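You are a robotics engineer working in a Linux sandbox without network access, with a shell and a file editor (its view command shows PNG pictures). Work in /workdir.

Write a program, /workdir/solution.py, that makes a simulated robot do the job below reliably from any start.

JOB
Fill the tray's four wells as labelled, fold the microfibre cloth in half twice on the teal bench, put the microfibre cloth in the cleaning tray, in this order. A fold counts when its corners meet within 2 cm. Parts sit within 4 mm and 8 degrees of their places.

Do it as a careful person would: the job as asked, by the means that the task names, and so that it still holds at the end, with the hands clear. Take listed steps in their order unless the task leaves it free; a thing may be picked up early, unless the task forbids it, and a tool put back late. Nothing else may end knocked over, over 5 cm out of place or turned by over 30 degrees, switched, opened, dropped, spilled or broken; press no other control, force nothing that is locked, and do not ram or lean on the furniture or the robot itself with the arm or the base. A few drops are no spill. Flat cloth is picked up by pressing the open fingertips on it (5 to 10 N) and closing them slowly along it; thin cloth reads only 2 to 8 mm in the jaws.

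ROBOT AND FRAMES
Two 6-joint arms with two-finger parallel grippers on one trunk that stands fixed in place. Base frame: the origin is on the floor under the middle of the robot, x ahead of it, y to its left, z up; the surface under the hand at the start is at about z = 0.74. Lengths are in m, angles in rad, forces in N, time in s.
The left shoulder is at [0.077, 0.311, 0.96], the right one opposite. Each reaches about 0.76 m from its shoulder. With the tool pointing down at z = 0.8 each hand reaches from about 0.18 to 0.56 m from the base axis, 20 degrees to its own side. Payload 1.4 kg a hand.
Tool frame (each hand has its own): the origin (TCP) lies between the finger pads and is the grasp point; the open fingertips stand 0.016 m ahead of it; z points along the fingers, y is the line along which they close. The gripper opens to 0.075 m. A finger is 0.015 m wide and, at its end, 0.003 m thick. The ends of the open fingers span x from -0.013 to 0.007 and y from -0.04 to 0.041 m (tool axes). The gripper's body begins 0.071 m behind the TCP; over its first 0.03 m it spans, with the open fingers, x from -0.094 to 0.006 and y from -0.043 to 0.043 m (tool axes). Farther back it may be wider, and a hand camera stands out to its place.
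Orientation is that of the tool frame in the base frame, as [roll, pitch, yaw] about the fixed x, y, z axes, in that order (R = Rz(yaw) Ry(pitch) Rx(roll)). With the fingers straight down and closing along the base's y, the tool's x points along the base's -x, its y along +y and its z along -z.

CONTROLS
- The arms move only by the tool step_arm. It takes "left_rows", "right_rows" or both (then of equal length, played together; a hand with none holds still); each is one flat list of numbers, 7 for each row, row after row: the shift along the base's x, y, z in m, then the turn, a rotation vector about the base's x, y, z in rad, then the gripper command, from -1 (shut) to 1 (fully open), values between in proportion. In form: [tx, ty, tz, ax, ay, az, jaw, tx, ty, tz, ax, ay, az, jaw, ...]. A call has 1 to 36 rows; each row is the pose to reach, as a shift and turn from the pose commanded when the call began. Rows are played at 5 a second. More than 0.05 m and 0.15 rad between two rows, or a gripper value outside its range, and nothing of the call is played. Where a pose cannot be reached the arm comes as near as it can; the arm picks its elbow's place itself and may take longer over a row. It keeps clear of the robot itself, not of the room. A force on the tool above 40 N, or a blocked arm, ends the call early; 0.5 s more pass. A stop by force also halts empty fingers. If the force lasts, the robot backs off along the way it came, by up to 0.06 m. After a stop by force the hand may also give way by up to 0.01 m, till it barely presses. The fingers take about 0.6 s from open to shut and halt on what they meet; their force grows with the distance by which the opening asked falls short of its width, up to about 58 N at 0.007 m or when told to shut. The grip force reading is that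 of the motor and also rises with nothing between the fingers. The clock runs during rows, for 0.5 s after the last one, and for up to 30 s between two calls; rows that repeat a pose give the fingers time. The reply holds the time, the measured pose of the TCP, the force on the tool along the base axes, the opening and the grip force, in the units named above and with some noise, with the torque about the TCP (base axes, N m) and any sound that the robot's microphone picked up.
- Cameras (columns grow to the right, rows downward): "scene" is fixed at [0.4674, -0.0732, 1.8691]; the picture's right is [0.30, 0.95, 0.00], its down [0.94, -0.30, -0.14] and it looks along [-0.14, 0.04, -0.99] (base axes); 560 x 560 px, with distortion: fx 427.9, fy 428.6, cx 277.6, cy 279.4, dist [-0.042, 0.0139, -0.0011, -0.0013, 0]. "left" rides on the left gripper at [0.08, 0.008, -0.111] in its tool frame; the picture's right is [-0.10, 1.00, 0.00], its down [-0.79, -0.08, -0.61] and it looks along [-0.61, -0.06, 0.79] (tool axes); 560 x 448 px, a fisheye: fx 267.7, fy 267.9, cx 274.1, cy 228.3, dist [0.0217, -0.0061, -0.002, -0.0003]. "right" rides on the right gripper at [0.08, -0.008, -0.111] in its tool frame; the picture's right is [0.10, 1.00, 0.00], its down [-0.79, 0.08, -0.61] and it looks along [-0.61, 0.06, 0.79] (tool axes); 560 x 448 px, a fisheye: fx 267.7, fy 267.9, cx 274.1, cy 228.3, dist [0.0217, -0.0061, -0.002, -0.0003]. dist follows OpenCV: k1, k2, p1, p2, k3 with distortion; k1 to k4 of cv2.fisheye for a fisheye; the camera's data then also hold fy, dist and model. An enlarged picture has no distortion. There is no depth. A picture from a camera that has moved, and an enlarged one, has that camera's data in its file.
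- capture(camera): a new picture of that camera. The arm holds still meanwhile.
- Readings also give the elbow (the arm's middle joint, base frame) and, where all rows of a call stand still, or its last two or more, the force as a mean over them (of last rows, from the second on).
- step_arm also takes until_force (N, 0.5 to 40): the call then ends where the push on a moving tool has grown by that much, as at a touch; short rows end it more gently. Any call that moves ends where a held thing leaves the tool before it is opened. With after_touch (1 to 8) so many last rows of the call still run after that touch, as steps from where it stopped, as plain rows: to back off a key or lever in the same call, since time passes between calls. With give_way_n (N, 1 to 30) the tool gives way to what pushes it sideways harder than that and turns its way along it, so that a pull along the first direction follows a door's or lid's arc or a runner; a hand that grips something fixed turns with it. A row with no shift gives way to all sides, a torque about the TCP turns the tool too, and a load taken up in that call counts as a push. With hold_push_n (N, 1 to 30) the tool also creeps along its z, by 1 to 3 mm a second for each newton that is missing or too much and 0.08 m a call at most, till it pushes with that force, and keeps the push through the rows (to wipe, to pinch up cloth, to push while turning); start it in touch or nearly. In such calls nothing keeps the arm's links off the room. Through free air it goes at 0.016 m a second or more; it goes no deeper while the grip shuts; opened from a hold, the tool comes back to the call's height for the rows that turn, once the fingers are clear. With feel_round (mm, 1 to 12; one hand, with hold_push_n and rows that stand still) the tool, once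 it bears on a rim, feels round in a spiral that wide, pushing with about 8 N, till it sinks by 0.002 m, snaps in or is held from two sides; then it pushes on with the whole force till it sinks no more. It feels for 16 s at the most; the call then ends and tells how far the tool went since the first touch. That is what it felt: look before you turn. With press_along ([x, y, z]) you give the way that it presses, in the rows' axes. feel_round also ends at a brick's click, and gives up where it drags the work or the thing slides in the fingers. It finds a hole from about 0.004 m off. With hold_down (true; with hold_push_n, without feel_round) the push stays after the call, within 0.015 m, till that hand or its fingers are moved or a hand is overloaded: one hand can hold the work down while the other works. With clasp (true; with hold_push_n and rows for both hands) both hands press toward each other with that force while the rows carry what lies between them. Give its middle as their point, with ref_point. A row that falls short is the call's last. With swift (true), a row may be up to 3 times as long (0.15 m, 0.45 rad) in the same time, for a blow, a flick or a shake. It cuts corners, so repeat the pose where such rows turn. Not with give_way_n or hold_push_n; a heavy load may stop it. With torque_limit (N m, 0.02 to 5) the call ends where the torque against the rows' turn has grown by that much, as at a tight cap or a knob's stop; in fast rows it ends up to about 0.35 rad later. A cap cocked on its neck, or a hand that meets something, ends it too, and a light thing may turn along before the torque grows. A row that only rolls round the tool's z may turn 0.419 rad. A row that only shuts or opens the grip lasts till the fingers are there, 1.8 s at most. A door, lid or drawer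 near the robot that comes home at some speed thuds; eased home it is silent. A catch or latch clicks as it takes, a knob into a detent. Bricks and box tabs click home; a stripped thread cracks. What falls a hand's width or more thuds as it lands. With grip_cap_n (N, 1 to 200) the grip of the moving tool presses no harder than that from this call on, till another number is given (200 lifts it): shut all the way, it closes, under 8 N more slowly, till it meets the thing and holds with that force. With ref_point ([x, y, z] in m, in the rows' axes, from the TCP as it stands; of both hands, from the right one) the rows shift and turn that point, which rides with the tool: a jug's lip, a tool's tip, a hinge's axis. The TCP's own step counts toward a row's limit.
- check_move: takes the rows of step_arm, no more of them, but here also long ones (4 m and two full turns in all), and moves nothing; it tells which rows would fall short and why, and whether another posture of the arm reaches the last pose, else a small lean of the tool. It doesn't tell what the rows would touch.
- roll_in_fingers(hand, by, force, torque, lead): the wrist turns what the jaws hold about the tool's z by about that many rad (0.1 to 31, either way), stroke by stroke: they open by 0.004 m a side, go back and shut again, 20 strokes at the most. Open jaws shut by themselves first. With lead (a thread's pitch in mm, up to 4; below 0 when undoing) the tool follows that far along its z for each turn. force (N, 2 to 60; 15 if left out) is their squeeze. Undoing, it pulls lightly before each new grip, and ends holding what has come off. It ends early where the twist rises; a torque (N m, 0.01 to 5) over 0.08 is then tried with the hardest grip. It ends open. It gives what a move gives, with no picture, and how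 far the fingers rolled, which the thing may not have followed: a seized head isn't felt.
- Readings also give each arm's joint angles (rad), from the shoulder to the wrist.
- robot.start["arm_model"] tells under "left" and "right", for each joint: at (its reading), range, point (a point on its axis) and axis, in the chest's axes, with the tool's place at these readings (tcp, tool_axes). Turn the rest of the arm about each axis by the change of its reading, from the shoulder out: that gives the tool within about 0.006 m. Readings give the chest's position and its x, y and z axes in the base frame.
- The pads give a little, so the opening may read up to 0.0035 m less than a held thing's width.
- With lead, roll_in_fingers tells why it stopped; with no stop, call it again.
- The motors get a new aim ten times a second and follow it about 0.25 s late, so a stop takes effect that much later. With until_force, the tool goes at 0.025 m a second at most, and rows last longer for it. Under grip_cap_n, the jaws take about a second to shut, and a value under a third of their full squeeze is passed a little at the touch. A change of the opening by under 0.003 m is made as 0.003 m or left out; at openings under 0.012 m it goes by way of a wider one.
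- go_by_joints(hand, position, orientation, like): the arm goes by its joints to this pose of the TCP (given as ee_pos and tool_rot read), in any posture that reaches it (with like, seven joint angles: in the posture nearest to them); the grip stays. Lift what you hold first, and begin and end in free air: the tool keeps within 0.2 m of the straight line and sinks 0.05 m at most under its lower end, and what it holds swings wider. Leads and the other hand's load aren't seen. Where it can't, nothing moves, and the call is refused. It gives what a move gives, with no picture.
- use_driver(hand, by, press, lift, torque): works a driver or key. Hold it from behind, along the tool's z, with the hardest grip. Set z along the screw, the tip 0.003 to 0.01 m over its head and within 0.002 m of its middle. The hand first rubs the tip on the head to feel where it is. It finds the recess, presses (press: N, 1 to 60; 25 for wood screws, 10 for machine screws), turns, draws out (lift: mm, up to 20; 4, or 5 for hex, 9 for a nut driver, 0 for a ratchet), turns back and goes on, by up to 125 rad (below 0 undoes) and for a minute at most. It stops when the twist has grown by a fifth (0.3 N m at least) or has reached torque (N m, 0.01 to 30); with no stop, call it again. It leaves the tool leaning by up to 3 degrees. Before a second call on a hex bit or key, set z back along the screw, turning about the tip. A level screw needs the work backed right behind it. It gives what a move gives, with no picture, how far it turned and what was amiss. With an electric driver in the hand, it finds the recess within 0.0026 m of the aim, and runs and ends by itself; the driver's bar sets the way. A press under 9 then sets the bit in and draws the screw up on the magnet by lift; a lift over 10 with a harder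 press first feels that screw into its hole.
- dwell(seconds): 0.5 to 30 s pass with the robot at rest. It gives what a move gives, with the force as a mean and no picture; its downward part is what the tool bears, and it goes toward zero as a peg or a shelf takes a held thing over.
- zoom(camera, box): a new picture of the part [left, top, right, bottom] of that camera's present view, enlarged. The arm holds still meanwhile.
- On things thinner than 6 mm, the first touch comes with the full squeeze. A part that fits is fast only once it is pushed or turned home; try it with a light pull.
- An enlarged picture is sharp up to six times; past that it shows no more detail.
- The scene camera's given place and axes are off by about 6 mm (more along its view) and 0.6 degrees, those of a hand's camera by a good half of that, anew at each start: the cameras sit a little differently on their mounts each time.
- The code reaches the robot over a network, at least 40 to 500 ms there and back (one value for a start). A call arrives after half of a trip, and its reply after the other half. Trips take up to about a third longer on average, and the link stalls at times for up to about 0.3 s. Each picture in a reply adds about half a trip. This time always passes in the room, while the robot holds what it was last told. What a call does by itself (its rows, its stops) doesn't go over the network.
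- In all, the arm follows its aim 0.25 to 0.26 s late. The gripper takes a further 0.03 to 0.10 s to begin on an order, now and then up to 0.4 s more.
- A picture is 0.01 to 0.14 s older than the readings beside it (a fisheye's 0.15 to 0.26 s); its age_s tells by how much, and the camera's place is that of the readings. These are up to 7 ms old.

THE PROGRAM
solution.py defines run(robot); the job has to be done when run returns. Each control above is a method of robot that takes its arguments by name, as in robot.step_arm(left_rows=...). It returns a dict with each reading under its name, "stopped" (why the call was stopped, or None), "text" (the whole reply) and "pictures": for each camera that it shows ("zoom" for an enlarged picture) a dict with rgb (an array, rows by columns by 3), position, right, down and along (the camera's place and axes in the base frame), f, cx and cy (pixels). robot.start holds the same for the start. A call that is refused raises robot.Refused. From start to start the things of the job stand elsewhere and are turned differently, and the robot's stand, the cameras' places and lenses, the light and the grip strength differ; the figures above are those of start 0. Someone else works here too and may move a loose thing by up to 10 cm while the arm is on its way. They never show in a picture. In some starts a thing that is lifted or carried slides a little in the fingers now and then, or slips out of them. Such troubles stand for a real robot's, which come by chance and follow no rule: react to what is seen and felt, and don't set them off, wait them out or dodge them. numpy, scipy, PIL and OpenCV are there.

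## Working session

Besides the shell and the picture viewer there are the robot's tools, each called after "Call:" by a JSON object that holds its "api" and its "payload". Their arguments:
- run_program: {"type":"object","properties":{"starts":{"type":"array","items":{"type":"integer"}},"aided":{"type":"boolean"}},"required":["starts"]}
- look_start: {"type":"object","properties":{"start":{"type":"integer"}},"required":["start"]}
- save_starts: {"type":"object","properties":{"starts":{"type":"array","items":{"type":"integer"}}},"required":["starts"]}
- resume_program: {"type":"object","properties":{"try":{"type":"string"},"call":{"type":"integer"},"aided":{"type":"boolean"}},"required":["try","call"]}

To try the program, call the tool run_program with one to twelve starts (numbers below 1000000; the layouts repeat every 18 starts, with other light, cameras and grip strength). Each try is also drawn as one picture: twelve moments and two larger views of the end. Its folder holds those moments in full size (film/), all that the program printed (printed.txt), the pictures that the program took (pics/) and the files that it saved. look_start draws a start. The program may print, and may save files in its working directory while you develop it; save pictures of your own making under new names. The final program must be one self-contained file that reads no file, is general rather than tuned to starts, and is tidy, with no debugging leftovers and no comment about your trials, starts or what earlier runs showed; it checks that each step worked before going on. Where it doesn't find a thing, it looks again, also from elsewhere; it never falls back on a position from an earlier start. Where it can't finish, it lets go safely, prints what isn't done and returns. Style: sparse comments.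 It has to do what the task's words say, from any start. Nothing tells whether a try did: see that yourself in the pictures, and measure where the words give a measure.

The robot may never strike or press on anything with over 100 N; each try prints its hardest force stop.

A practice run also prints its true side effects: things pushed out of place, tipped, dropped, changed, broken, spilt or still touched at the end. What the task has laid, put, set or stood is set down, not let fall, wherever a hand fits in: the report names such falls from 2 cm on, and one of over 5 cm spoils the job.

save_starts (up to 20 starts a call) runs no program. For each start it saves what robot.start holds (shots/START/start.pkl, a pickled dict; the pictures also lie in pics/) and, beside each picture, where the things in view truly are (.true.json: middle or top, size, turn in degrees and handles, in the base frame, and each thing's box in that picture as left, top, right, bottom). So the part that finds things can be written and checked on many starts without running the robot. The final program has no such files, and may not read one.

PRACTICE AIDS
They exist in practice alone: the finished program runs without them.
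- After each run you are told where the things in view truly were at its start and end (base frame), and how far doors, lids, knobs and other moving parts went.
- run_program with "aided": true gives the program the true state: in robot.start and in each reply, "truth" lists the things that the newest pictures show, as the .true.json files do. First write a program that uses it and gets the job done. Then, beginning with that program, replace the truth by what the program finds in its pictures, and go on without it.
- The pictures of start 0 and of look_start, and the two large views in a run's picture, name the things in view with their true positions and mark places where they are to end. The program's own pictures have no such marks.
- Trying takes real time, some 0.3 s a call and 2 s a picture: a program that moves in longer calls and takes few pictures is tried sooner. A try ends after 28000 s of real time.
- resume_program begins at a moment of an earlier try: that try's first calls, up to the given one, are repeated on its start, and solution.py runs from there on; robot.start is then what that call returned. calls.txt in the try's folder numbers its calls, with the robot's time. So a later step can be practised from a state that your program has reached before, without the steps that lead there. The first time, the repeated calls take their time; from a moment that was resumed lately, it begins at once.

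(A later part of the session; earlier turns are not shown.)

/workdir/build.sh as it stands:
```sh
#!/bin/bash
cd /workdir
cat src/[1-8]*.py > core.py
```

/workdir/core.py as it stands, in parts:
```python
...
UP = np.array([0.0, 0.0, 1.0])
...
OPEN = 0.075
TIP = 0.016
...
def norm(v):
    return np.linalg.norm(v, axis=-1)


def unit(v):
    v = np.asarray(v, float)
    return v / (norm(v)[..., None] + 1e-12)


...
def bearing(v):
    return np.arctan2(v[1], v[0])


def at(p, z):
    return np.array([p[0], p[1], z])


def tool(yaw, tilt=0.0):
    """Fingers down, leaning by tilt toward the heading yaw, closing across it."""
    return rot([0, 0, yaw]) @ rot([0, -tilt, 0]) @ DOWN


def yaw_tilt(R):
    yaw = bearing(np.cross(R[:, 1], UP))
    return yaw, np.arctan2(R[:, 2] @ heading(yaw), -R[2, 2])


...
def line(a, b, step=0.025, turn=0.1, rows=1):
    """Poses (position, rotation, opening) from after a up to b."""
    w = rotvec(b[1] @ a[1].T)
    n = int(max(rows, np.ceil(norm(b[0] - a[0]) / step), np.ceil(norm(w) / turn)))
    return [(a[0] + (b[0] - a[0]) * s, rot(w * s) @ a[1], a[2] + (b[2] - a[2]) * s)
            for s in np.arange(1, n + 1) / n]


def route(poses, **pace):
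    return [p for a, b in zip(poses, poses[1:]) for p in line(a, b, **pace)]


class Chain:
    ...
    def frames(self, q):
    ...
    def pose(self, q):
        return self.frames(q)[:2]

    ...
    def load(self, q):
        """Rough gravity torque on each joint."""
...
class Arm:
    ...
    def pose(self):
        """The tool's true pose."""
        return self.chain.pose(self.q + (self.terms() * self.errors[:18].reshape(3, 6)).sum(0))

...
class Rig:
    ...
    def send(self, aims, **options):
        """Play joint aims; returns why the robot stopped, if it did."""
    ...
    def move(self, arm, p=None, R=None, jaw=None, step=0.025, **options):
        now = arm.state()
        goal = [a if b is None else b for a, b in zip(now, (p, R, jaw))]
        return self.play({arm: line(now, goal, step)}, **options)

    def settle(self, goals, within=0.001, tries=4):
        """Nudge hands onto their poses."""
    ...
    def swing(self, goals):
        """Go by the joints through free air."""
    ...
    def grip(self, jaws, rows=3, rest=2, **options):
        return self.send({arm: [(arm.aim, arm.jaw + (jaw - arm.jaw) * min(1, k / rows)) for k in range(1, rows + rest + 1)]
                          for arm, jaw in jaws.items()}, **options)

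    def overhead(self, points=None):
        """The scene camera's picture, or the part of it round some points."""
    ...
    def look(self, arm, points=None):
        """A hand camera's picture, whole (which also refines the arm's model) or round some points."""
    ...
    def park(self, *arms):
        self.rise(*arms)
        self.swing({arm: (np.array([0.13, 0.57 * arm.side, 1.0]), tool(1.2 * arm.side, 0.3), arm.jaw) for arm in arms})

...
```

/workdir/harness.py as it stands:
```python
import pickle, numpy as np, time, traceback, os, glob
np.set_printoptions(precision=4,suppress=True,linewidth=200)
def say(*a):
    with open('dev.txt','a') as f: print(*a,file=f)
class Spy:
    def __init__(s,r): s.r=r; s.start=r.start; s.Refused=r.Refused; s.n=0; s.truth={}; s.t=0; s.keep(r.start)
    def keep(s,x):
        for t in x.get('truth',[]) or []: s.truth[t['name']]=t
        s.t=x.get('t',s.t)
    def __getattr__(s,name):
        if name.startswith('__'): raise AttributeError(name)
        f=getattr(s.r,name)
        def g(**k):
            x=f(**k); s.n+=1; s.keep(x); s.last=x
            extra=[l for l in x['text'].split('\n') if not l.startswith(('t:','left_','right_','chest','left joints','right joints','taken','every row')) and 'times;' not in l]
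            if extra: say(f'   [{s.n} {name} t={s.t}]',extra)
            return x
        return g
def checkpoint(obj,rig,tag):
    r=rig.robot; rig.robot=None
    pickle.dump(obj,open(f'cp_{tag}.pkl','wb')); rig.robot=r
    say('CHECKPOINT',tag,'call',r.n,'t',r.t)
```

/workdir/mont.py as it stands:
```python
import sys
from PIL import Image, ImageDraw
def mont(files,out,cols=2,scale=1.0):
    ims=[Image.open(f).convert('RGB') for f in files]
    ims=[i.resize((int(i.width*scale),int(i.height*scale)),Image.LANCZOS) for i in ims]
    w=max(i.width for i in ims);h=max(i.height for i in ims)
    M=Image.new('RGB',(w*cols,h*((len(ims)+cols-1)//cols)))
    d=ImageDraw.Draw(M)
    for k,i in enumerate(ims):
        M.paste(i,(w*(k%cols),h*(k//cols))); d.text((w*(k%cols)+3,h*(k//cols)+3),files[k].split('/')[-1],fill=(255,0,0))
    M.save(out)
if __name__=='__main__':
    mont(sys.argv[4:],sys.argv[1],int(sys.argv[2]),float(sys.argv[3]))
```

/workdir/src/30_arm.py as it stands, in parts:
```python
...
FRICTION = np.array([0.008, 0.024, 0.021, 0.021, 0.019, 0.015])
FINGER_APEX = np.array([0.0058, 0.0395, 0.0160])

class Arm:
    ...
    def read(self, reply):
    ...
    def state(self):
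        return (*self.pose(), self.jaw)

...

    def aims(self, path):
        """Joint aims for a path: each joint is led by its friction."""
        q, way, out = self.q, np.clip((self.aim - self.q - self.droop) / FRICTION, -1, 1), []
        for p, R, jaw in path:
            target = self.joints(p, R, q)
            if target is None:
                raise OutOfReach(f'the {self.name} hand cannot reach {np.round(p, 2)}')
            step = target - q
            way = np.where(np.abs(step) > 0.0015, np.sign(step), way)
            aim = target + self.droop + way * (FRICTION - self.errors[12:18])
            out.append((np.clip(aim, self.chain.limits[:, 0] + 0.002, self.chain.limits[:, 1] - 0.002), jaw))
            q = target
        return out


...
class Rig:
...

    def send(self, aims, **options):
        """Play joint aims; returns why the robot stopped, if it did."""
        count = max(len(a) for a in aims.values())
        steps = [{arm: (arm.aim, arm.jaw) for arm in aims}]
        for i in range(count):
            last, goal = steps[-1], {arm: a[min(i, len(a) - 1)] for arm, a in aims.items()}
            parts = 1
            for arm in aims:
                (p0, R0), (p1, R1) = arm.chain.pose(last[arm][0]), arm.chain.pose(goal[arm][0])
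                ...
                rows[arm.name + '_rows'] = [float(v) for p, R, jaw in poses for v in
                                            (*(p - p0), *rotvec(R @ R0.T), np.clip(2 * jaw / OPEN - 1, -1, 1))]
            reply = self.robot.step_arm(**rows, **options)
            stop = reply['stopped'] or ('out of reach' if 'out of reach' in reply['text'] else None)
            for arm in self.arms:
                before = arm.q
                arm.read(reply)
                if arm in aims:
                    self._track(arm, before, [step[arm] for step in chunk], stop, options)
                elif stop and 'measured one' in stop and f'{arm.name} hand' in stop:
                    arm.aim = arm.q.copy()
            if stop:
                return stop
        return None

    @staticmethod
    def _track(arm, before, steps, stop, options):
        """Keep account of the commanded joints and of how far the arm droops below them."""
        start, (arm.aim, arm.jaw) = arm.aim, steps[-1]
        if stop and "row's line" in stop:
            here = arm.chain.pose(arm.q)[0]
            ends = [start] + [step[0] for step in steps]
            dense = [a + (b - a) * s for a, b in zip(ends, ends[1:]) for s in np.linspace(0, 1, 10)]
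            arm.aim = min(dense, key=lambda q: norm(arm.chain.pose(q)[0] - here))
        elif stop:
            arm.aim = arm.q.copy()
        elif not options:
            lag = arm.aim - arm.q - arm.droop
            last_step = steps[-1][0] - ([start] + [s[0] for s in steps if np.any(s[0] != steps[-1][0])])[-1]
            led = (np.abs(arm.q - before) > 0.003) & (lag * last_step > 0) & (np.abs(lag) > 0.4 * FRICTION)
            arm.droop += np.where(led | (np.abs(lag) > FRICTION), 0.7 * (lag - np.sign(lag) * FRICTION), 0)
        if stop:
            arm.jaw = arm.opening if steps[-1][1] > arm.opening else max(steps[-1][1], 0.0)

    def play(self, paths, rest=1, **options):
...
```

```bash
cd /workdir && cat runs/003_start14/printed.txt | cut -c1-420 | grep -v "joint\|elbow\|chest" | head -90; grep -n "def sync" -A8 dev.py
```

```text
above t=1.5 l p=[0.3271 0.0702 0.9018] d=[-1.2  1.9 10.8] F=[-0.2, -0.7, 1.9] open=0.0352 g=0.1 
above t=1.5 r p=[ 0.361  -0.1876  0.901 ] d=[-3.4  3.6 10. ] F=[0.4, 0.5, 1.2] open=0.0352 g=0.2 
above t=3.6 l p=[0.3291 0.067  0.7893] d=[ 0.8 -1.3  8.3] F=[0.2, 0.0, 1.2] open=0.0352 g=0.0 
above t=3.6 r p=[ 0.3654 -0.1863  0.789 ] d=[1.  4.9 8. ] F=[0.5, 0.7, 1.9] open=0.0352 g=0.1 
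touch t=6.9 l p=[0.3317 0.0655 0.7577] d=[ 3.4 -2.8 26.7] F=[0.0, -0.2, 2.2] open=0.0352 g=0.1 stopped in row 10 (left hand): the force on the tool changed by as much as was asked; the commanded pose now lies on the row's line, as far along as the tool got
    ["stopped in row 10 (left hand): the force on the tool changed by as much as was asked; the commanded pose now lies on the row's line, as far along as the tool got"]
t: 6.9
left_ee_pos: [0.3317, 0.0655, 0.7577]
left_tool_rot: [-3.129, 0.002, -3.012]
left_ft_force: [0.0, -0.2, 2.2]
left_wrist_torque: [0.04, -0.08, 0.0]
left_opening: 0.0352
left_grasp_force: 0.1
right_ee_pos: [0.3649, -0.186, 0.7893]
right_tool_rot: [3.136, 0.002, -3.011]
right_ft_force: [-0.4, -0.1, 0.0]
right_wrist_torque: [0.0, -0.01, -0.03]
right_opening: 0.0352
right_grasp_force: 0.1
stopped in row 10 (left hand): the force on the tool changed by as much as was asked; the commanded pose now lies on the row's line, as far along as the tool got
dw t=8.1 l p=[0.3317 0.0655 0.7577] d=[ 3.4 -2.8 26.7] F=[0.0, 0.2, 2.1] open=0.0352 g=0.3 
touch t=11.1 r p=[ 0.3675 -0.1848  0.7577] d=[ 3.1  6.4 26.7] F=[0.2, 0.2, 3.9] open=0.0352 g=0.1 stopped in row 11 (right hand): the force on the tool changed by as much as was asked; the commanded pose now lies on the row's line, as far along as the tool got
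    ["stopped in row 11 (right hand): the force on the tool changed by as much as was asked; the commanded pose now lies on the row's line, as far along as the tool got"]
t: 11.1
left_ee_pos: [0.3317, 0.0655, 0.7579]
left_tool_rot: [-3.129, 0.002, -3.012]
left_ft_force: [-0.5, 0.9, 1.0]
left_wrist_torque: [0.02, -0.05, -0.01]
left_opening: 0.0352
left_grasp_force: 0.5
right_ee_pos: [0.3675, -0.1848, 0.7577]
right_tool_rot: [3.135, 0.01, -3.011]
right_ft_force: [0.2, 0.2, 3.9]
right_wrist_torque: [-0.05, -0.12, -0.01]
right_opening: 0.0352
right_grasp_force: 0.1
stopped in row 11 (right hand): the force on the tool changed by as much as was asked; the commanded pose now lies on the row's line, as far along as the tool got
dw t=12.3 r p=[ 0.3675 -0.1848  0.7578] d=[ 3.1  6.4 26.8] F=[-0.2, 0.0, 2.2] open=0.0352 g=0.0 
pinch t=16.0 l p=[0.3318 0.0658 0.7574] d=[ 0.1  0.3 -0.3] F=[0.2, 1.2, 5.0] open=0.0166 g=2.2 stopped in row 6 (left hand): the held thing left the tool; the commanded pose is now the measured one
pinch t=16.0 r p=[ 0.368  -0.1858  0.7574] d=[ 0.5 -1.  -0.4] F=[-0.2, 0.0, 5.2] open=0.0178 g=0.1 stopped in row 6 (left hand): the held thing left the tool; the commanded pose is now the measured one
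    ['stopped in row 6 (left hand): the held thing left the tool; the commanded pose is now the measured one']
t: 16.0
left_ee_pos: [0.3318, 0.0658, 0.7574]
left_tool_rot: [-3.131, 0.002, -3.01]
left_ft_force: [0.2, 1.2, 5.0]
left_mean force: [-0.97, 1.45, 5.61]
left_wrist_torque: [0.01, -0.08, 0.01]
left_opening: 0.0166
left_grasp_force: 2.2
right_ee_pos: [0.368, -0.1858, 0.7574]
right_tool_rot: [-3.141, 0.012, -3.011]
right_ft_force: [-0.2, 0.0, 5.2]
right_mean force: [-1.21, -1.32, 6.0]
right_wrist_torque: [-0.06, -0.06, 0.04]
right_opening: 0.0178
right_grasp_force: 0.1
stopped in row 6 (left hand): the held thing left the tool; the commanded pose is now the measured one
lift t=18.9 l p=[0.3268 0.0693 0.7909] d=[ -5.    3.5 -16.5] F=[-0.3, 0.0, -1.7] open=0.007 g=35.5 
lift t=18.9 r p=[ 0.3619 -0.1879  0.7937] d=[ -6.1  -2.1 -13.7] F=[-0.5, -0.7, -2.2] open=0.0004 g=0.1 
{'name': 'microfibre cloth', 'centre': [0.482, -0.036, 0.743], 'corners': [[0.609, 0.144, 0.741], [0.316, 0.081, 0.765], [0.348, -0.212, 0.741], [0.663, -0.169, 0.741]], 'top_z': 0.785, 'own_corners': [[0.311, 0.071, 0.773], [0.348, -0.212, 0.741], [0.663, -0.169, 0.741], [0.609, 0.144, 0.741]], 'lies_open': 0.98}
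arc1 t=23.0 l p=[0.4592 0.0836 0.8723] d=[-12.5  -1.4   3.1] F=[-5.2, 2.1, -1.0] open=0.007 g=35.3 
arc1 t=23.0 r p=[ 0.4964 -0.1615  0.8716] d=[-12.4   5.1   2.4] F=[-3.8, -0.6, 0.3] open=0.0004 g=0.0 
{'name': 'microfibre cloth', 'centre': [0.502, -0.025, 0.755], 'corners': [[0.609, 0.144, 0.741], [0.431, 0.11, 0.755], [0.346, -0.151, 0.744], [0.661, -0.169, 0.741]], 'top_z': 0.862, 'own_corners': [[0.447, 0.084, 0.849], [0.346, -0.151, 0.744], [0.661, -0.169, 0.741], [0.609, 0.144, 0.741]], 'lies_open': 0.75}
arc2 t=27.1 l p=[0.6057 0.1015 0.7762] d=[-5.9 -2.7  5.2] F=[-7.1, 3.4, 0.4] open=0.007 g=35.3 
arc2 t=27.1 r p=[ 0.6534 -0.1386  0.7823] d=[ 3.7  8.7 11.3] F=[-7.0, -1.6, 0.5] open=0.0004 g=0.1 
{'name': 'microfibre cloth', 'centre': [0.54, -0.015, 0.745], 'corners': [[0.611, 0.144, 0.741], [0.473, 0.118, 0.741], [0.477, -0.158, 0.741], [0.661, -0.169, 0.741]], 'top_z': 0.764, 'own_corners': [[0.601, 0.102, 0.749], [0.39, -0.066, 0.741], [0.661, -0.169, 0.741], [0.611, 0.144, 0.741]], 'lies_open': 0.59}
open t=30.9 l p=[0.6063 0.1007 0.7772] d=[-5.3 -3.5  6.2] F=[1.0, -0.2, -1.3] open=0.03 g=0.1 
open t=30.9 r p=[ 0.6523 -0.138   0.7829] d=[ 2.6  9.3 11.9] F=[-0.1, 0.9, 0.4] open=0.0296 g=0.0 
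up t=32.4 l p=[0.573  0.0933 0.8434] d=[10.9 -3.9 -7.6] F=[5.2, -2.7, -0.5] open=0.03 g=0.0 
up t=32.4 r p=[ 0.6013 -0.152   0.8407] d=[  1.1   2.3 -10.3] F=[6.0, 2.1, -0.8] open=0.0296 g=0.2 
away t=35.7 l p=[0.3108 0.3516 0.9729] d=[10.8  1.6 -7.1] F=[1.2, -0.1, 0.5] open=0.03 g=0.1 
away t=35.7 r p=[ 0.3111 -0.3514  0.9759] d=[11.1 -1.4 -4.1] F=[2.8, -0.6, 0.9] open=0.0296 g=0.1 
{'name': 'microfibre cloth', 'centre': [0.541, -0.015, 0.745], 'corners': [[0.611, 0.144, 0.741], [0.473, 0.118, 0.741], [0.452, -0.137, 0.741], [0.661, -0.169, 0.741]], 'top_z': 0.768, 'own_corners': [[0.616, 0.107, 0.766], [0.391, -0.064, 0.741], [0.661, -0.169, 0.741], [0.611, 0.144, 0.741]], 'lies_open': 0.59}
84:    def sync(s,h): s.cmd[h]=s.meas(h)
85-    def cap(s,c): return s.rec('cap '+c,s.r.capture(camera=c))
86-    def zoom(s,c,box): return s.rec('zoom '+c,s.r.zoom(camera=c,box=[int(b) for b in box]))
87-    def zoomat(s,p,half):
88-        c=s.scene; d=np.array(p)-c['position']; z=d@c['along']
89-        u=c['cx']+c['f']*(d@c['right'])/z; v=c['cy']+c['f']*(d@c['down'])/z; k=c['f']*half/z
90-        u=np.clip(u,k,559-k);v=np.clip(v,k,559-k)
91-        return s.zoom('scene',[u-k,v-k,u+k,v+k])
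92-    def save(s): pickle.dump(s.log,open('log.pkl','wb'))
```

```bash
cd /workdir && cat >> harness.py <<'E'
def restore(robot,path):
    obj=pickle.load(open('/workdir/runs/'+path,'rb')); rig=getattr(obj,'rig',obj); rig.robot=Spy(robot)
    return obj
def save(view,name):
    import cv2
    cv2.imwrite(name+'.png',view.rgb[...,::-1])
def st(arm,tag=''):
    from core import yaw_tilt
    p,R=arm.pose()
    say(f'{tag} {arm.name[0]} p',p,'yt',np.round(np.degrees(yaw_tilt(R)),1),'roll %.1f'%np.degrees(R[2,1]),'F',arm.force,'open %.1f g %.1f'%(arm.opening*1e3,arm.grip),'lag',np.round((arm.aim-arm.q)*1e3))
def corners(rig): return np.array(rig.robot.truth['microfibre cloth']['own_corners'])
E
cat > solution.py <<'E'
import sys; sys.path.insert(0,'/workdir')
from core import *
from harness import *
def run(robot):
    rig=restore(robot,'007_start14/cp_cal.pkl')
    L,Rr=rig.arms
    rig.overhead(); nl,nr,fr,fl=C=corners(rig); say(C)
    ex=unit(fl-nl+fr-nr); ey=np.cross(UP,ex); yaw=bearing(ex)
    def pinch(a,p,R,w,force,rows,tag):
        rig.move(a,at(p,0.80),R,w); rig.settle({a:(at(p,0.80),R)},0.002,1)
        rig.move(a,at(p,0.758),R,step=0.012); st(a,'down')
        s=rig.send({a:[(a.aim,w)]*10+[(a.aim,w*(1-k/rows)) for k in range(1,rows+1)]+[(a.aim,0)]*3},hold_push_n=force)
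        st(a,'pinch'); say(s)
        P,_=a.pose()
        save(rig.look(a,P+np.array([[0.04,0.04,-0.016],[-0.04,-0.04,-0.016]])),tag+'_a')
        if s:
            a.aim=a.q.copy()
            s=rig.send({a:[(a.aim,a.opening)]*8+[(a.aim,a.opening*(1-k/6)) for k in range(1,7)]+[(a.aim,0)]*3},hold_push_n=force); st(a,'again'); say(s)
        rig.send({a:[(a.aim,0)]*2}); st(a,'still')
        s=rig.move(a,at(p,0.80),R,0,step=0.012); st(a,'lifted'); P,_=a.pose()
        save(rig.look(a,P+np.array([[0.05,0.05,-0.016],[-0.05,-0.05,-0.016]])),tag+'_b')
        save(rig.overhead(C),tag+'_c'); say(corners(rig))
        rig.move(a,at(p,0.765),R,step=0.012); rig.grip({a:w}); rig.move(a,at(p,0.83),R)
        P,_=a.pose(); save(rig.look(a,at(p,0.74)+np.array([[0.05,0.05,0],[-0.05,-0.05,0]])),tag+'_d')
        rig.overhead(C); say(corners(rig))
    rig.park(L)
    pinch(Rr,nr+0.015*ex+0.028*ey,tool(yaw),0.035,7,10,'p1')
    pinch(Rr,(nr+fr)/2+0.015*ey,tool(yaw+np.pi/2),0.035,7,10,'p2')
    rig.park(Rr)
    rig.swing({L:(at(nl,0.9),tool(yaw),OPEN)})
    pinch(L,nl+0.015*ex-0.015*ey,tool(yaw-np.pi/2),0.025,7,10,'p3')
    pinch(L,(nl+fl)/2-0.015*ey,tool(yaw-np.pi/2),0.025,7,10,'p4')
    rig.park(L); save(rig.overhead(C),'end')
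E

```

```text
(no output)
```

Call:
{"api": "resume_program", "payload": {"try": "007_start14", "call": 31, "aided": true}}

```text
start 14: the program ran to its end; ended at 167 s after 65 calls; force stops 0; side effects: none; picture: runs/008_start14/film.png
truly, at the start (base frame, m): air blower middle [0.584, 0.35, 0.792], turned -96.0 degrees; screen cleaner middle [0.354, 0.275, 0.794], turned -32.0 degrees; dust brush middle [0.619, 0.184, 0.781], turned 59.0 degrees; swab tube middle [0.491, 0.25, 0.779], turned -61.0 degrees; microfibre cloth middle [0.489, -0.041, 0.742], its own corners [[0.31, 0.091, 0.741], [0.353, -0.218, 0.741], [0.668, -0.17, 0.741], [0.623, 0.131, 0.741]], 99% lying open; teal bench top [0.598, -0.375, 0.74], turned -90.0 degrees; tray top [0.413, -0.365, 0.744], turned -90.0 degrees; cleaning tray middle [0.45, -0.365, 0.754], turned -90.0 degrees
truly, at the end (base frame, m): air blower middle [0.584, 0.35, 0.792], turned -96.0 degrees; screen cleaner middle [0.354, 0.275, 0.794], turned -32.0 degrees; dust brush middle [0.619, 0.184, 0.781], turned 59.0 degrees; swab tube middle [0.491, 0.25, 0.779], turned -61.0 degrees; microfibre cloth middle [0.48, -0.061, 0.742], its own corners [[0.299, 0.064, 0.741], [0.37, -0.24, 0.741], [0.642, -0.198, 0.741], [0.606, 0.117, 0.741]], 95% lying open; teal bench top [0.598, -0.375, 0.74], turned -90.0 degrees; tray top [0.413, -0.365, 0.744], turned -90.0 degrees; white phone middle [0.383, -0.64, 0.745], turned -90.0 degrees; bridge bar middle [0.314, -0.765, 0.745], turned -90.0 degrees; thumb nut middle [0.37, -0.765, 0.747], turned 0.0 degrees; thumb nut middle [0.428, -0.765, 0.747], turned 0.0 degrees
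```

```bash
cd /workdir/runs/008_start14 && cat dev.txt | cut -c1-330; python3 ../../mont.py /tmp/m.png 4 0.55 p1_?.png p2_?.png p3_?.png p4_?.png
```

```text
[[ 0.31   0.091  0.741]
 [ 0.353 -0.218  0.741]
 [ 0.668 -0.17   0.741]
 [ 0.623  0.131  0.741]]
down r p [ 0.3615 -0.1885  0.7587] yt [ 8.2 -0.6] roll -0.2 F [1.  0.3 5. ] open 35.5 g 0.0 lag [  4.  21.  17. -32.  14. -14.]
pinch r p [ 0.3617 -0.1885  0.7584] yt [ 8.6 -0.5] roll -0.3 F [2.3 1.2 8.4] open 7.0 g 49.4 lag [  2.  21.  15. -29.  12.  -9.]
None
still r p [ 0.3617 -0.1885  0.7585] yt [ 8.6 -0.5] roll -0.3 F [2.4 1.3 8.5] open 7.0 g 48.7 lag [  2.  21.  16. -30.  12.  -9.]
lifted r p [ 0.3698 -0.1869  0.7976] yt [8. 1.] roll 0.3 F [ 0.5  0.6 -1.9] open 7.0 g 47.9 lag [ -9. -34. -21.  35. -20.  18.]
[[ 0.294  0.066  0.741]
 [ 0.36  -0.202  0.77 ]
 [ 0.665 -0.179  0.741]
 [ 0.603  0.13   0.741]]
[[ 0.293  0.067  0.741]
 [ 0.346 -0.219  0.741]
 [ 0.661 -0.183  0.741]
 [ 0.603  0.129  0.741]]
down r p [ 0.5052 -0.1808  0.7586] yt [97.8 -0.1] roll 0.6 F [-1.2  0.2  2.2] open 34.8 g 0.0 lag [-10.  27.   8. -19. -17.  17.]
pinch r p [ 0.5094 -0.1799  0.7573] yt [97.4  0. ] roll -0.5 F [-2.2  1.   9.5] open 2.2 g 53.9 lag [-10.  24.   7.   3. -20.  10.]
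None
still r p [ 0.5094 -0.1799  0.7573] yt [97.3  0. ] roll -0.5 F [-1.6  0.9  8.4] open 2.2 g 54.4 lag [-10.  24.   8.   2. -20.   8.]
lifted r p [ 0.5073 -0.1799  0.7812] yt [97.6 -0.1] roll 0.6 F [ 0.5  0.1 -2.8] open 2.2 g 54.4 lag [  7. -57. -45.  64.  19. -18.]
[[ 0.295  0.062  0.741]
 [ 0.373 -0.239  0.741]
 [ 0.64  -0.199  0.741]
 [ 0.608  0.117  0.741]]
[[ 0.295  0.062  0.741]
 [ 0.372 -0.24   0.741]
 [ 0.641 -0.199  0.741]
 [ 0.608  0.117  0.741]]
down l p [0.3245 0.0788 0.7582] yt [-82.3   0.2] roll -0.4 F [ 0.  -0.3  1.8] open 25.2 g 0.1 lag [ -8.  25.  13. -24. -16. -13.]
pinch l p [0.3261 0.0786 0.7574] yt [-82.5   0.4] roll -0.1 F [-0.9  0.7  8.5] open 0.0 g 40.0 lag [ -6.  24.  11. -17. -18.  -9.]
None
still l p [0.3261 0.0786 0.7573] yt [-82.5   0.4] roll -0.1 F [-2.   0.3  9.8] open 0.0 g 40.0 lag [ -6.  24.  11. -16. -18.  -9.]
lifted l p [0.329  0.0775 0.792 ] yt [-81.9  -0.1] roll 0.3 F [ 0.9  0.6 -2.6] open 0.0 g 40.3 lag [  9. -46. -28.  42.  14.  13.]
[[ 0.295  0.061  0.741]
 [ 0.372 -0.24   0.741]
 [ 0.641 -0.199  0.741]
 [ 0.607  0.117  0.741]]
[[ 0.295  0.061  0.741]
 [ 0.372 -0.24   0.741]
 [ 0.641 -0.199  0.741]
 [ 0.607  0.117  0.741]]
down l p [0.4671 0.097  0.7587] yt [-82.1  -0.3] roll -0.4 F [-0.5 -0.5  1.7] open 25.2 g 0.0 lag [ -8.  21.   7.  -9. -19. -14.]
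pinch l p [0.4728 0.0974 0.7576] yt [-82.2   0. ] roll 0.6 F [ 0.1 -1.   9.2] open 0.0 g 42.7 lag [ -4.  17.  10.   9. -26.  -9.]
None
still l p [0.4729 0.0974 0.7576] yt [-82.2   0. ] roll 0.6 F [ 0.3 -1.  10.1] open 0.0 g 43.2 lag [ -4.  17.  11.   8. -26.  -9.]
lifted l p [0.4645 0.0966 0.7771] yt [-81.8  -0.1] roll -1.1 F [-0.5  0.6 -2.5] open 0.0 g 43.2 lag [  8. -61. -62.  85. -14.  12.]
[[ 0.299  0.064  0.741]
 [ 0.37  -0.24   0.741]
 [ 0.642 -0.198  0.741]
 [ 0.606  0.117  0.741]]
[[ 0.299  0.064  0.741]
 [ 0.37  -0.24   0.741]
 [ 0.642 -0.198  0.741]
 [ 0.606  0.117  0.741]]
```

View /tmp/m.png

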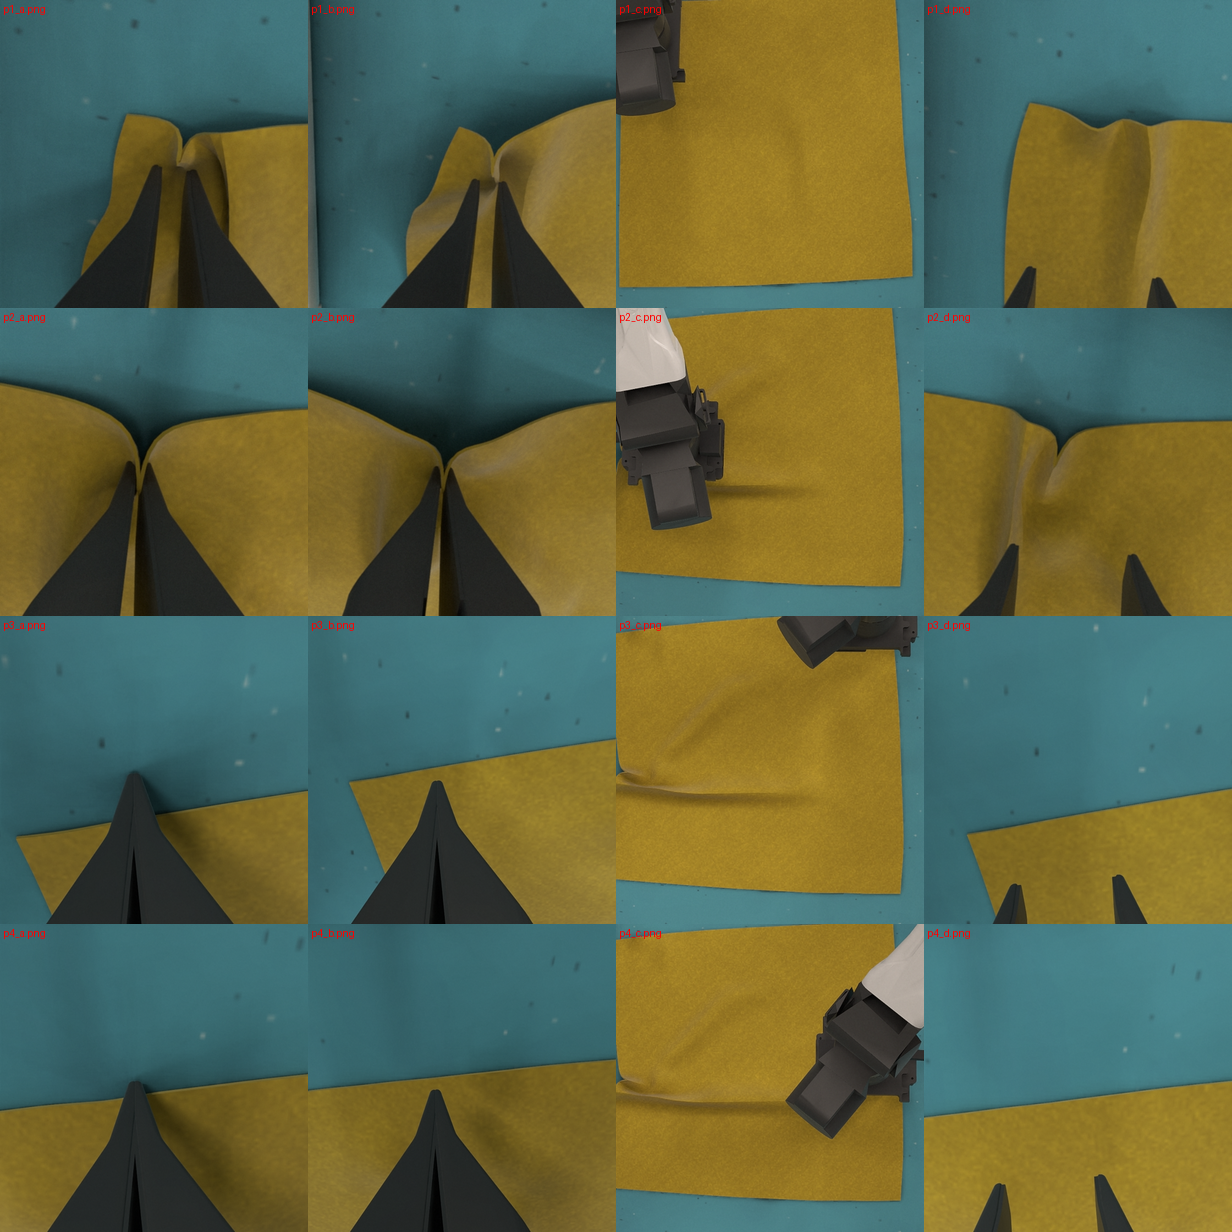

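```bash
cd /workdir && python3 - <<'E'
s=open('src/30_arm.py').read()
s=s.replace("FINGER_APEX =","STIFFNESS = np.array([80.0, 80.0, 80.0, 10.0, 10.0, 10.0])\nFINGER_APEX =")
s=s.replace('''    def aims(self, path):''','''    def strain(self, force):
        """The lead of the joints that makes the tool push with this force."""
        p, _, points, axes = self.chain.frames(self.q)
        return np.cross(axes, p - points) @ force / STIFFNESS

    def aims(self, path):''')
s=s.replace("def send(self, aims, **options):","def send(self, aims, free=True, **options):")
s=s.replace("self._track(arm, before, [step[arm] for step in chunk], stop, options)","self._track(arm, before, [step[arm] for step in chunk], stop, free and not options)")
s=s.replace("def _track(arm, before, steps, stop, options):","def _track(arm, before, steps, stop, free):")
s=s.replace("elif not options:","elif free:")
open('src/30_arm.py','w').write(s)
E
./build.sh
cat > exp.py <<'E'
import sys; sys.path.insert(0,'/workdir')
from core import *
from harness import *
def zoom_tips(rig,a,tag,r=0.05):
    P,R=a.pose(); save(rig.look(a,P+np.array([[r,r,0.016],[-r,-r,0.016]])@R.T),tag)
def low(R): return TIP*-R[2,2]+0.005*abs(R[2,0])
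def pinch(rig,goals,w,force=7,rows=10,top=0.742,tag='p'):
    rig.play({a:line(a.state(),(at(p,0.79),R,w)) for a,(p,R) in goals.items()})
    rig.settle({a:(at(p,0.79),R) for a,(p,R) in goals.items()},0.002,2)
    rig.play({a:line(a.state(),(at(p,top+low(R)-0.001),R,w),0.012) for a,(p,R) in goals.items()},free=False)
    for a in goals: st(a,'down')
    lead={a:a.aim+a.strain(-force*UP) for a in goals}
    s=rig.send({a:[(a.aim+(lead[a]-a.aim)*k/4,w) for k in (1,2,3,4,4)] for a in goals},free=False)
    for a in goals: st(a,'press'); zoom_tips(rig,a,tag+'_0'+a.name[0])
    for _ in range(3):
        s=rig.send({a:[(lead[a],a.jaw)]*2+[(lead[a],a.jaw*(1-k/rows)) for k in range(1,rows+1)]+[(lead[a],0)]*2 for a in goals},free=False)
        for a in goals: st(a,'pinch')
        if not s: break
        rows=5
    for a in goals: zoom_tips(rig,a,tag+'_1'+a.name[0])
def gaps(C): return np.round(norm(C[:,None]-C[None])*1e3).astype(int)[np.triu_indices(4,1)]
def report(rig,tag,pts=None):
    v=rig.overhead(); C=corners(rig); c=C.mean(0); t=rig.robot.truth['microfibre cloth']
    c=np.array(t['centre']); v=rig.overhead(c+np.array([[0.17,0.17,0],[-0.17,-0.17,0],[0.17,-0.17,0],[-0.17,0.17,0]])); save(v,tag)
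    say(tag,'corners',C.tolist(),'gaps',gaps(C),'top',t['top_z'],'open',t['lies_open'],{k:v for k,v in t.items() if k not in('name','centre','corners','own_corners','top_z','lies_open','box')})
    return C
E
cat > solution.py <<'E'
import sys; sys.path.insert(0,'/workdir')
from exp import *
def run(robot):
    rig=restore(robot,'007_start14/cp_cal.pkl')
    L,Rr=rig.arms
    nl,nr,fr,fl=C=report(rig,'a0')
    ml,mr=(nl+fl)/2,(nr+fr)/2; ey=unit(ml-mr); ex=np.cross(ey,UP); yaw=bearing(ex)
    G={L:(ml-0.018*ey,tool(yaw-np.pi/2)),Rr:(mr+0.018*ey,tool(yaw+np.pi/2))}
    pinch(rig,G,0.03)
    report(rig,'a1')
    d=norm(G[L][0]-G[Rr][0]); c0=(ml+mr)/2
    def both(x,z): return {a:(at(G[a][0]+x*ex,z),G[a][1],0) for a in G}
    def go(pts,step=0.02):
        return rig.play({a:route([a.state()]+[both(*p)[a] for p in pts],step=step) for a in G})
    go([(0,0.80),(-0.04,0.86),(-0.07,0.92)]); report(rig,'a2')
    for a in G: st(a,'hang'); save(rig.look(a),'h'+a.name[0])
    go([(-0.09,0.89),(-0.125,0.84),(-0.165,0.795),(-0.2,0.77),(-0.215,0.762)],0.012); report(rig,'a3')
    for a in G: st(a,'laid'); zoom_tips(rig,a,'l'+a.name[0])
    rig.grip({a:0.014 for a in G})
    for a in G: zoom_tips(rig,a,'o'+a.name[0])
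    rig.play({a:route([a.state(),(*both(-0.235,0.775)[a][:2],0.014),(*both(-0.24,0.83)[a][:2],0.014)],step=0.01) for a in G})
    for a in G: save(rig.look(a),'r'+a.name[0])
    rig.park(*G); report(rig,'a4')
    checkpoint(rig,rig,'f1')
E

```

```text
(no output)
```

Call:
{"api": "resume_program", "payload": {"try": "007_start14", "call": 31, "aided": true}}

```text
start 14: the program ran to its end; ended at 95 s after 35 calls; force stops 0; side effects: none; picture: runs/009_start14/film.png
truly, at the start (base frame, m): air blower middle [0.584, 0.35, 0.792], turned -96.0 degrees; screen cleaner middle [0.354, 0.275, 0.794], turned -32.0 degrees; dust brush middle [0.619, 0.184, 0.781], turned 59.0 degrees; swab tube middle [0.491, 0.25, 0.779], turned -61.0 degrees; microfibre cloth middle [0.489, -0.041, 0.742], its own corners [[0.31, 0.091, 0.741], [0.353, -0.218, 0.741], [0.668, -0.17, 0.741], [0.623, 0.131, 0.741]], 99% lying open; teal bench top [0.598, -0.375, 0.74], turned -90.0 degrees; tray top [0.413, -0.365, 0.744], turned -90.0 degrees; cleaning tray middle [0.45, -0.365, 0.754], turned -90.0 degrees
truly, at the end (base frame, m): air blower middle [0.584, 0.35, 0.792], turned -96.0 degrees; screen cleaner middle [0.354, 0.275, 0.794], turned -32.0 degrees; dust brush middle [0.619, 0.184, 0.781], turned 59.0 degrees; swab tube middle [0.491, 0.25, 0.779], turned -61.0 degrees; microfibre cloth middle [0.334, -0.061, 0.744], its own corners [[0.359, 0.111, 0.741], [0.4, -0.2, 0.741], [0.441, -0.201, 0.741], [0.379, 0.107, 0.741]], 50% lying open; teal bench top [0.598, -0.375, 0.74], turned -90.0 degrees; tray top [0.413, -0.365, 0.744], turned -90.0 degrees; white phone middle [0.383, -0.64, 0.745], turned -90.0 degrees; bridge bar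 middle [0.314, -0.765, 0.745], turned -90.0 degrees; thumb nut middle [0.37, -0.765, 0.747], turned 0.0 degrees; thumb nut middle [0.428, -0.765, 0.747], turned 0.0 degrees
```

```bash
cd /workdir/runs/009_start14 && cat dev.txt | cut -c1-330; python3 ../../mont.py /tmp/m.png 5 0.5 p_0?.png p_1?.png a1.png h?.png a2.png a3.png a4.png l?.png o?.png rl.png
```

```text
a0 corners [[0.31, 0.091, 0.741], [0.353, -0.218, 0.741], [0.668, -0.17, 0.741], [0.623, 0.131, 0.741]] gaps [312 443 316 319 441 304] top 0.753 open 0.99 {}
down l p [0.4661 0.0935 0.7586] yt [-82.2   0.2] roll -0.5 F [-0.4  0.7  3.4] open 30.0 g 0.1 lag [ 10.  37.   4. -25. -13. -10.]
down r p [ 0.5059 -0.1765  0.7586] yt [98.3 -0.2] roll 0.3 F [0.4 0.2 2.9] open 29.2 g 0.1 lag [  7.  32.  12. -24.  20.  15.]
press l p [0.4657 0.0933 0.757 ] yt [-82.2   0.2] roll -0.6 F [-2.5  2.5 10.7] open 30.0 g 0.1 lag [ 10.  73.  21. -37. -37. -10.]
press r p [ 0.5053 -0.1763  0.7571] yt [98.4 -0.5] roll 0.2 F [ 1.2  0.7 10.3] open 29.2 g 0.0 lag [  4.  69.  26. -21. -14.  15.]
pinch l p [0.4678 0.0926 0.757 ] yt [-82.5   0.1] roll -0.1 F [-0.7  1.7 11.3] open 8.5 g 25.0 lag [  9.  70.  27. -35. -43.  -6.]
pinch r p [ 0.5066 -0.1759  0.7566] yt [98.5 -0.9] roll -0.0 F [-1.1  0.3 11. ] open 8.9 g 25.8 lag [  2.  65.  30. -18. -22.  13.]
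a1 corners [[0.332, 0.101, 0.741], [0.379, -0.215, 0.741], [0.66, -0.179, 0.741], [0.615, 0.135, 0.741]] gaps [319 431 285 283 422 317] top 0.764 open 0.92 {}
a2 corners [[0.407, 0.111, 0.755], [0.417, -0.205, 0.757], [0.451, -0.211, 0.754], [0.413, 0.102, 0.754]] gaps [316 325  11  35 307 315] top 0.908 open 0.13 {}
hang l p [0.4004 0.0822 0.914 ] yt [-81.8  -0.6] roll -0.3 F [ 0.  -0.3 -3. ] open 8.1 g 24.3 lag [  8. -41. -18.  21.  12.  11.]
hang r p [ 0.437  -0.1877  0.9144] yt [98.1 -0.6] roll 1.2 F [ 4.3  1.4 -0.2] open 8.5 g 24.3 lag [  8. -39.  18.  17. -21.  13.]
a3 corners [[0.372, 0.108, 0.741], [0.399, -0.203, 0.741], [0.447, -0.203, 0.741], [0.397, 0.103, 0.741]] gaps [312 320  25  48 306 310] top 0.77 open 0.49 {}
laid l p [0.2584 0.0644 0.767 ] yt [-82.1  -0.2] roll 0.3 F [2.8 0.6 9.2] open 1.9 g 56.2 lag [ 13.  26.  25. -39. -29.  21.]
laid r p [ 0.3058 -0.2073  0.7705] yt [98.5 -0.7] roll -2.9 F [2.7 0.7 3.6] open 1.9 g 56.4 lag [ 11.  -6.  18. -11.  -6.  22.]
a4 corners [[0.359, 0.111, 0.741], [0.4, -0.2, 0.741], [0.441, -0.201, 0.741], [0.379, 0.107, 0.741]] gaps [314 323  20  41 308 314] top 0.769 open 0.5 {}
CHECKPOINT f1 call 35 t 93.8
```

View /tmp/m.png

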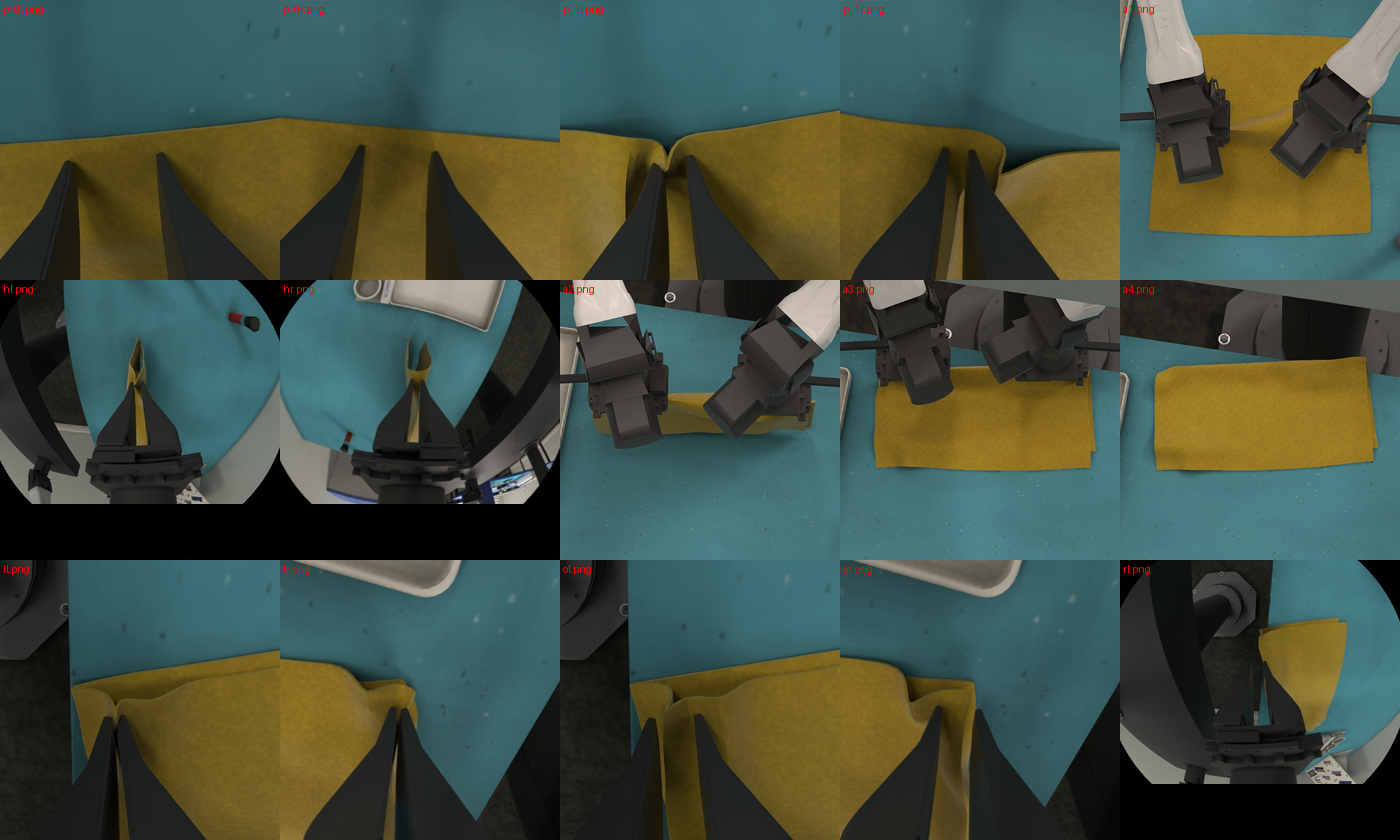

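```bash
cd /workdir && tail -3 runs/009_start14/calls.txt; head -2 runs/009_start14/calls.txt; cat >> exp.py <<'E'
def drag(rig,goals,w,force=7,top=0.743,step=0.008):
    rig.play({a:line(a.state(),(at(p,0.79),R,w)) for a,(p,q,R) in goals.items()})
    rig.settle({a:(at(p,0.79),R) for a,(p,q,R) in goals.items()},0.002,2)
    rig.play({a:line(a.state(),(at(p,top+low(R)-0.001),R,w),0.012) for a,(p,q,R) in goals.items()},free=False)
    lead={a:a.strain(-force*UP) for a in goals}
    s=rig.send({a:[(a.aim+lead[a]*k/4,w) for k in (1,2,3,4,4)] for a in goals},free=False)
    for a in goals: st(a,'press')
    aims={}
    for a,(p,q,R) in goals.items():
        P=a.pose()[0]; path=a.aims(line((P,R,w),(at(q,P[2]),R,w),step))
        aims[a]=[(x+lead[a]*1.3,j) for x,j in path+path[-1:]*2]
    rig.send(aims,free=False)
    for a in goals: st(a,'dragged')
    rig.play({a:line(a.state(),(at(a.pose()[0],0.81),a.pose()[1],w),0.012) for a in goals})
E
cat > solution.py <<'E'
import sys; sys.path.insert(0,'/workdir')
from exp import *
def run(robot):
    rig=restore(robot,'009_start14/cp_f1.pkl')
    L,Rr=rig.arms
    C=report(rig,'a0')
    rig.swing({Rr:(np.array([0.35,-0.18,0.9]),tool(0),0.0)})
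    drag(rig,{Rr:(np.array([0.35,-0.18,0]),np.array([0.33,-0.183,0]),tool(0.1))},0.0,force=3)
    zoom_tips(rig,Rr,'d1',0.08); report(rig,'a1')
    drag(rig,{Rr:(np.array([0.36,-0.18,0]),np.array([0.39,-0.177,0]),tool(0.1))},0.0,force=7)
    zoom_tips(rig,Rr,'d2',0.08); C=report(rig,'a2')
    p=(C[0]+C[1])/2-np.array([0.022,0,0])
    pinch(rig,{Rr:(p,tool(0.1))},0.035,top=0.743)
    report(rig,'a3')
    rig.move(Rr,at(p,0.82),tool(0.1),0,0.012); st(Rr,'lift'); report(rig,'a4'); save(rig.look(Rr),'h1')
    rig.swing({L:(np.array([0.45,0.2,0.88]),tool(-1.9,0.5),OPEN)}); save(rig.look(L,at(p,0.78)+np.array([[0.1,0,0.05],[-0.1,0,-0.05]])),'side1'); rig.park(L)
    rig.move(Rr,at(p,0.92),tool(0.1),0,0.012); st(Rr,'lift'); report(rig,'a5'); save(rig.look(Rr),'h2')
E

```

```text
64 93.8 s step_arm
65 94.0 s capture
66 94.3 s zoom
1 5.9 s step_arm
2 6.1 s capture
```

Call:
{"api": "resume_program", "payload": {"try": "009_start14", "call": 66, "aided": true}}

```text
start 14: the program ran to its end; ended at 170 s after 44 calls; force stops 0; side effects: ct cloth is still touched; picture: runs/010_start14/film.png
truly, at the start (base frame, m): air blower middle [0.584, 0.35, 0.792], turned -96.0 degrees; screen cleaner middle [0.354, 0.275, 0.794], turned -32.0 degrees; dust brush middle [0.619, 0.184, 0.781], turned 59.0 degrees; swab tube middle [0.491, 0.25, 0.779], turned -61.0 degrees; microfibre cloth middle [0.489, -0.041, 0.742], its own corners [[0.31, 0.091, 0.741], [0.353, -0.218, 0.741], [0.668, -0.17, 0.741], [0.623, 0.131, 0.741]], 99% lying open; teal bench top [0.598, -0.375, 0.74], turned -90.0 degrees; tray top [0.413, -0.365, 0.744], turned -90.0 degrees; cleaning tray middle [0.45, -0.365, 0.754], turned -90.0 degrees
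truly, at the end (base frame, m): air blower middle [0.584, 0.35, 0.792], turned -96.0 degrees; screen cleaner middle [0.354, 0.275, 0.794], turned -32.0 degrees; dust brush middle [0.619, 0.184, 0.781], turned 59.0 degrees; swab tube middle [0.491, 0.25, 0.779], turned -61.0 degrees; microfibre cloth middle [0.363, -0.049, 0.792], its own corners [[0.362, 0.108, 0.741], [0.409, -0.192, 0.741], [0.455, -0.027, 0.774], [0.426, -0.017, 0.768]], 28% lying open; teal bench top [0.598, -0.375, 0.74], turned -90.0 degrees; tray top [0.413, -0.365, 0.744], turned -90.0 degrees; cleaning tray middle [0.45, -0.365, 0.754], turned -90.0 degrees
```

```bash
cd /workdir/runs/010_start14 && cat dev.txt | cut -c1-330; python3 ../../mont.py /tmp/m.png 4 0.6 d1.png a1.png d2.png a2.png p_0r.png p_1r.png a3.png h1.png side1.png a4.png a5.png h2.png
```

```text
a0 corners [[0.359, 0.111, 0.741], [0.4, -0.2, 0.741], [0.441, -0.201, 0.741], [0.379, 0.107, 0.741]] gaps [314 323  20  41 308 314] top 0.769 open 0.5 {}
press r p [ 0.3465 -0.1811  0.7594] yt [ 5.6 -0.7] roll -0.1 F [0.4 0.8 6.7] open 0.0 g 39.7 lag [ -8.  35.  18. -46. -14.  15.]
dragged r p [ 0.3397 -0.1815  0.7598] yt [5.6 2.4] roll 0.4 F [4.2 0.5 2.6] open 0.0 g 39.7 lag [13. -7. 20.  1. 19. 19.]
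a1 corners [[0.359, 0.11, 0.741], [0.4, -0.2, 0.741], [0.436, -0.203, 0.741], [0.379, 0.106, 0.741]] gaps [313 322  20  36 307 314] top 0.769 open 0.5 {}
press r p [ 0.3529 -0.1813  0.759 ] yt [ 6.2 -1.1] roll -0.4 F [ 0.6  0.3 11.6] open 0.0 g 39.1 lag [  3.  55.  22. -61.  21. -14.]
dragged r p [ 0.3632 -0.1813  0.7592] yt [ 6.  -6.1] roll 0.0 F [-6.2 -0.9  9.1] open 0.0 g 39.9 lag [-11.  49. -20. -93.   5. -13.]
a2 corners [[0.359, 0.11, 0.741], [0.403, -0.198, 0.741], [0.442, -0.201, 0.741], [0.379, 0.106, 0.741]] gaps [311 322  20  39 305 313] top 0.769 open 0.5 {}
down r p [ 0.3518 -0.0493  0.7613] yt [ 5.7 -1.5] roll -0.8 F [0.7 0.2 5.3] open 35.5 g 0.2 lag [ -6.  34.  16. -48. -16. -11.]
press r p [ 0.3514 -0.0488  0.7601] yt [ 5.9 -1.8] roll -0.3 F [ 0.6  0.  12.8] open 35.5 g 0.1 lag [ -4.  65.  30. -70.   3.  -5.]
pinch r p [ 0.3513 -0.0471  0.76  ] yt [ 5.7 -2. ] roll 0.6 F [-0.7  0.5 13. ] open 2.2 g 10.2 lag [ -2.  65.  28. -63.  16.  -5.]
a3 corners [[0.362, 0.108, 0.741], [0.41, -0.192, 0.741], [0.453, -0.17, 0.741], [0.389, 0.094, 0.741]] gaps [304 293  30  48 287 272] top 0.771 open 0.49 {}
lift r p [ 0.3564 -0.0456  0.815 ] yt [ 5.6 -0.8] roll -0.4 F [ 0.2 -0.2 -2.5] open 2.2 g 9.6 lag [ 10. -35. -19.  23.  22.  17.]
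a4 corners [[0.362, 0.108, 0.741], [0.409, -0.193, 0.741], [0.472, -0.139, 0.741], [0.406, 0.082, 0.741]] gaps [305 270  51  83 275 231] top 0.824 open 0.49 {}
lift r p [ 0.3596 -0.0445  0.9202] yt [5.7 0.1] roll 0.0 F [ 0.9  0.9 -0.8] open 2.2 g 10.6 lag [ -4. -31. -19.  25. -17. -11.]
a5 corners [[0.362, 0.108, 0.741], [0.409, -0.192, 0.741], [0.455, -0.03, 0.774], [0.427, -0.018, 0.768]] gaps [304 170 144 172 177  31] top 0.924 open 0.28 {}
```

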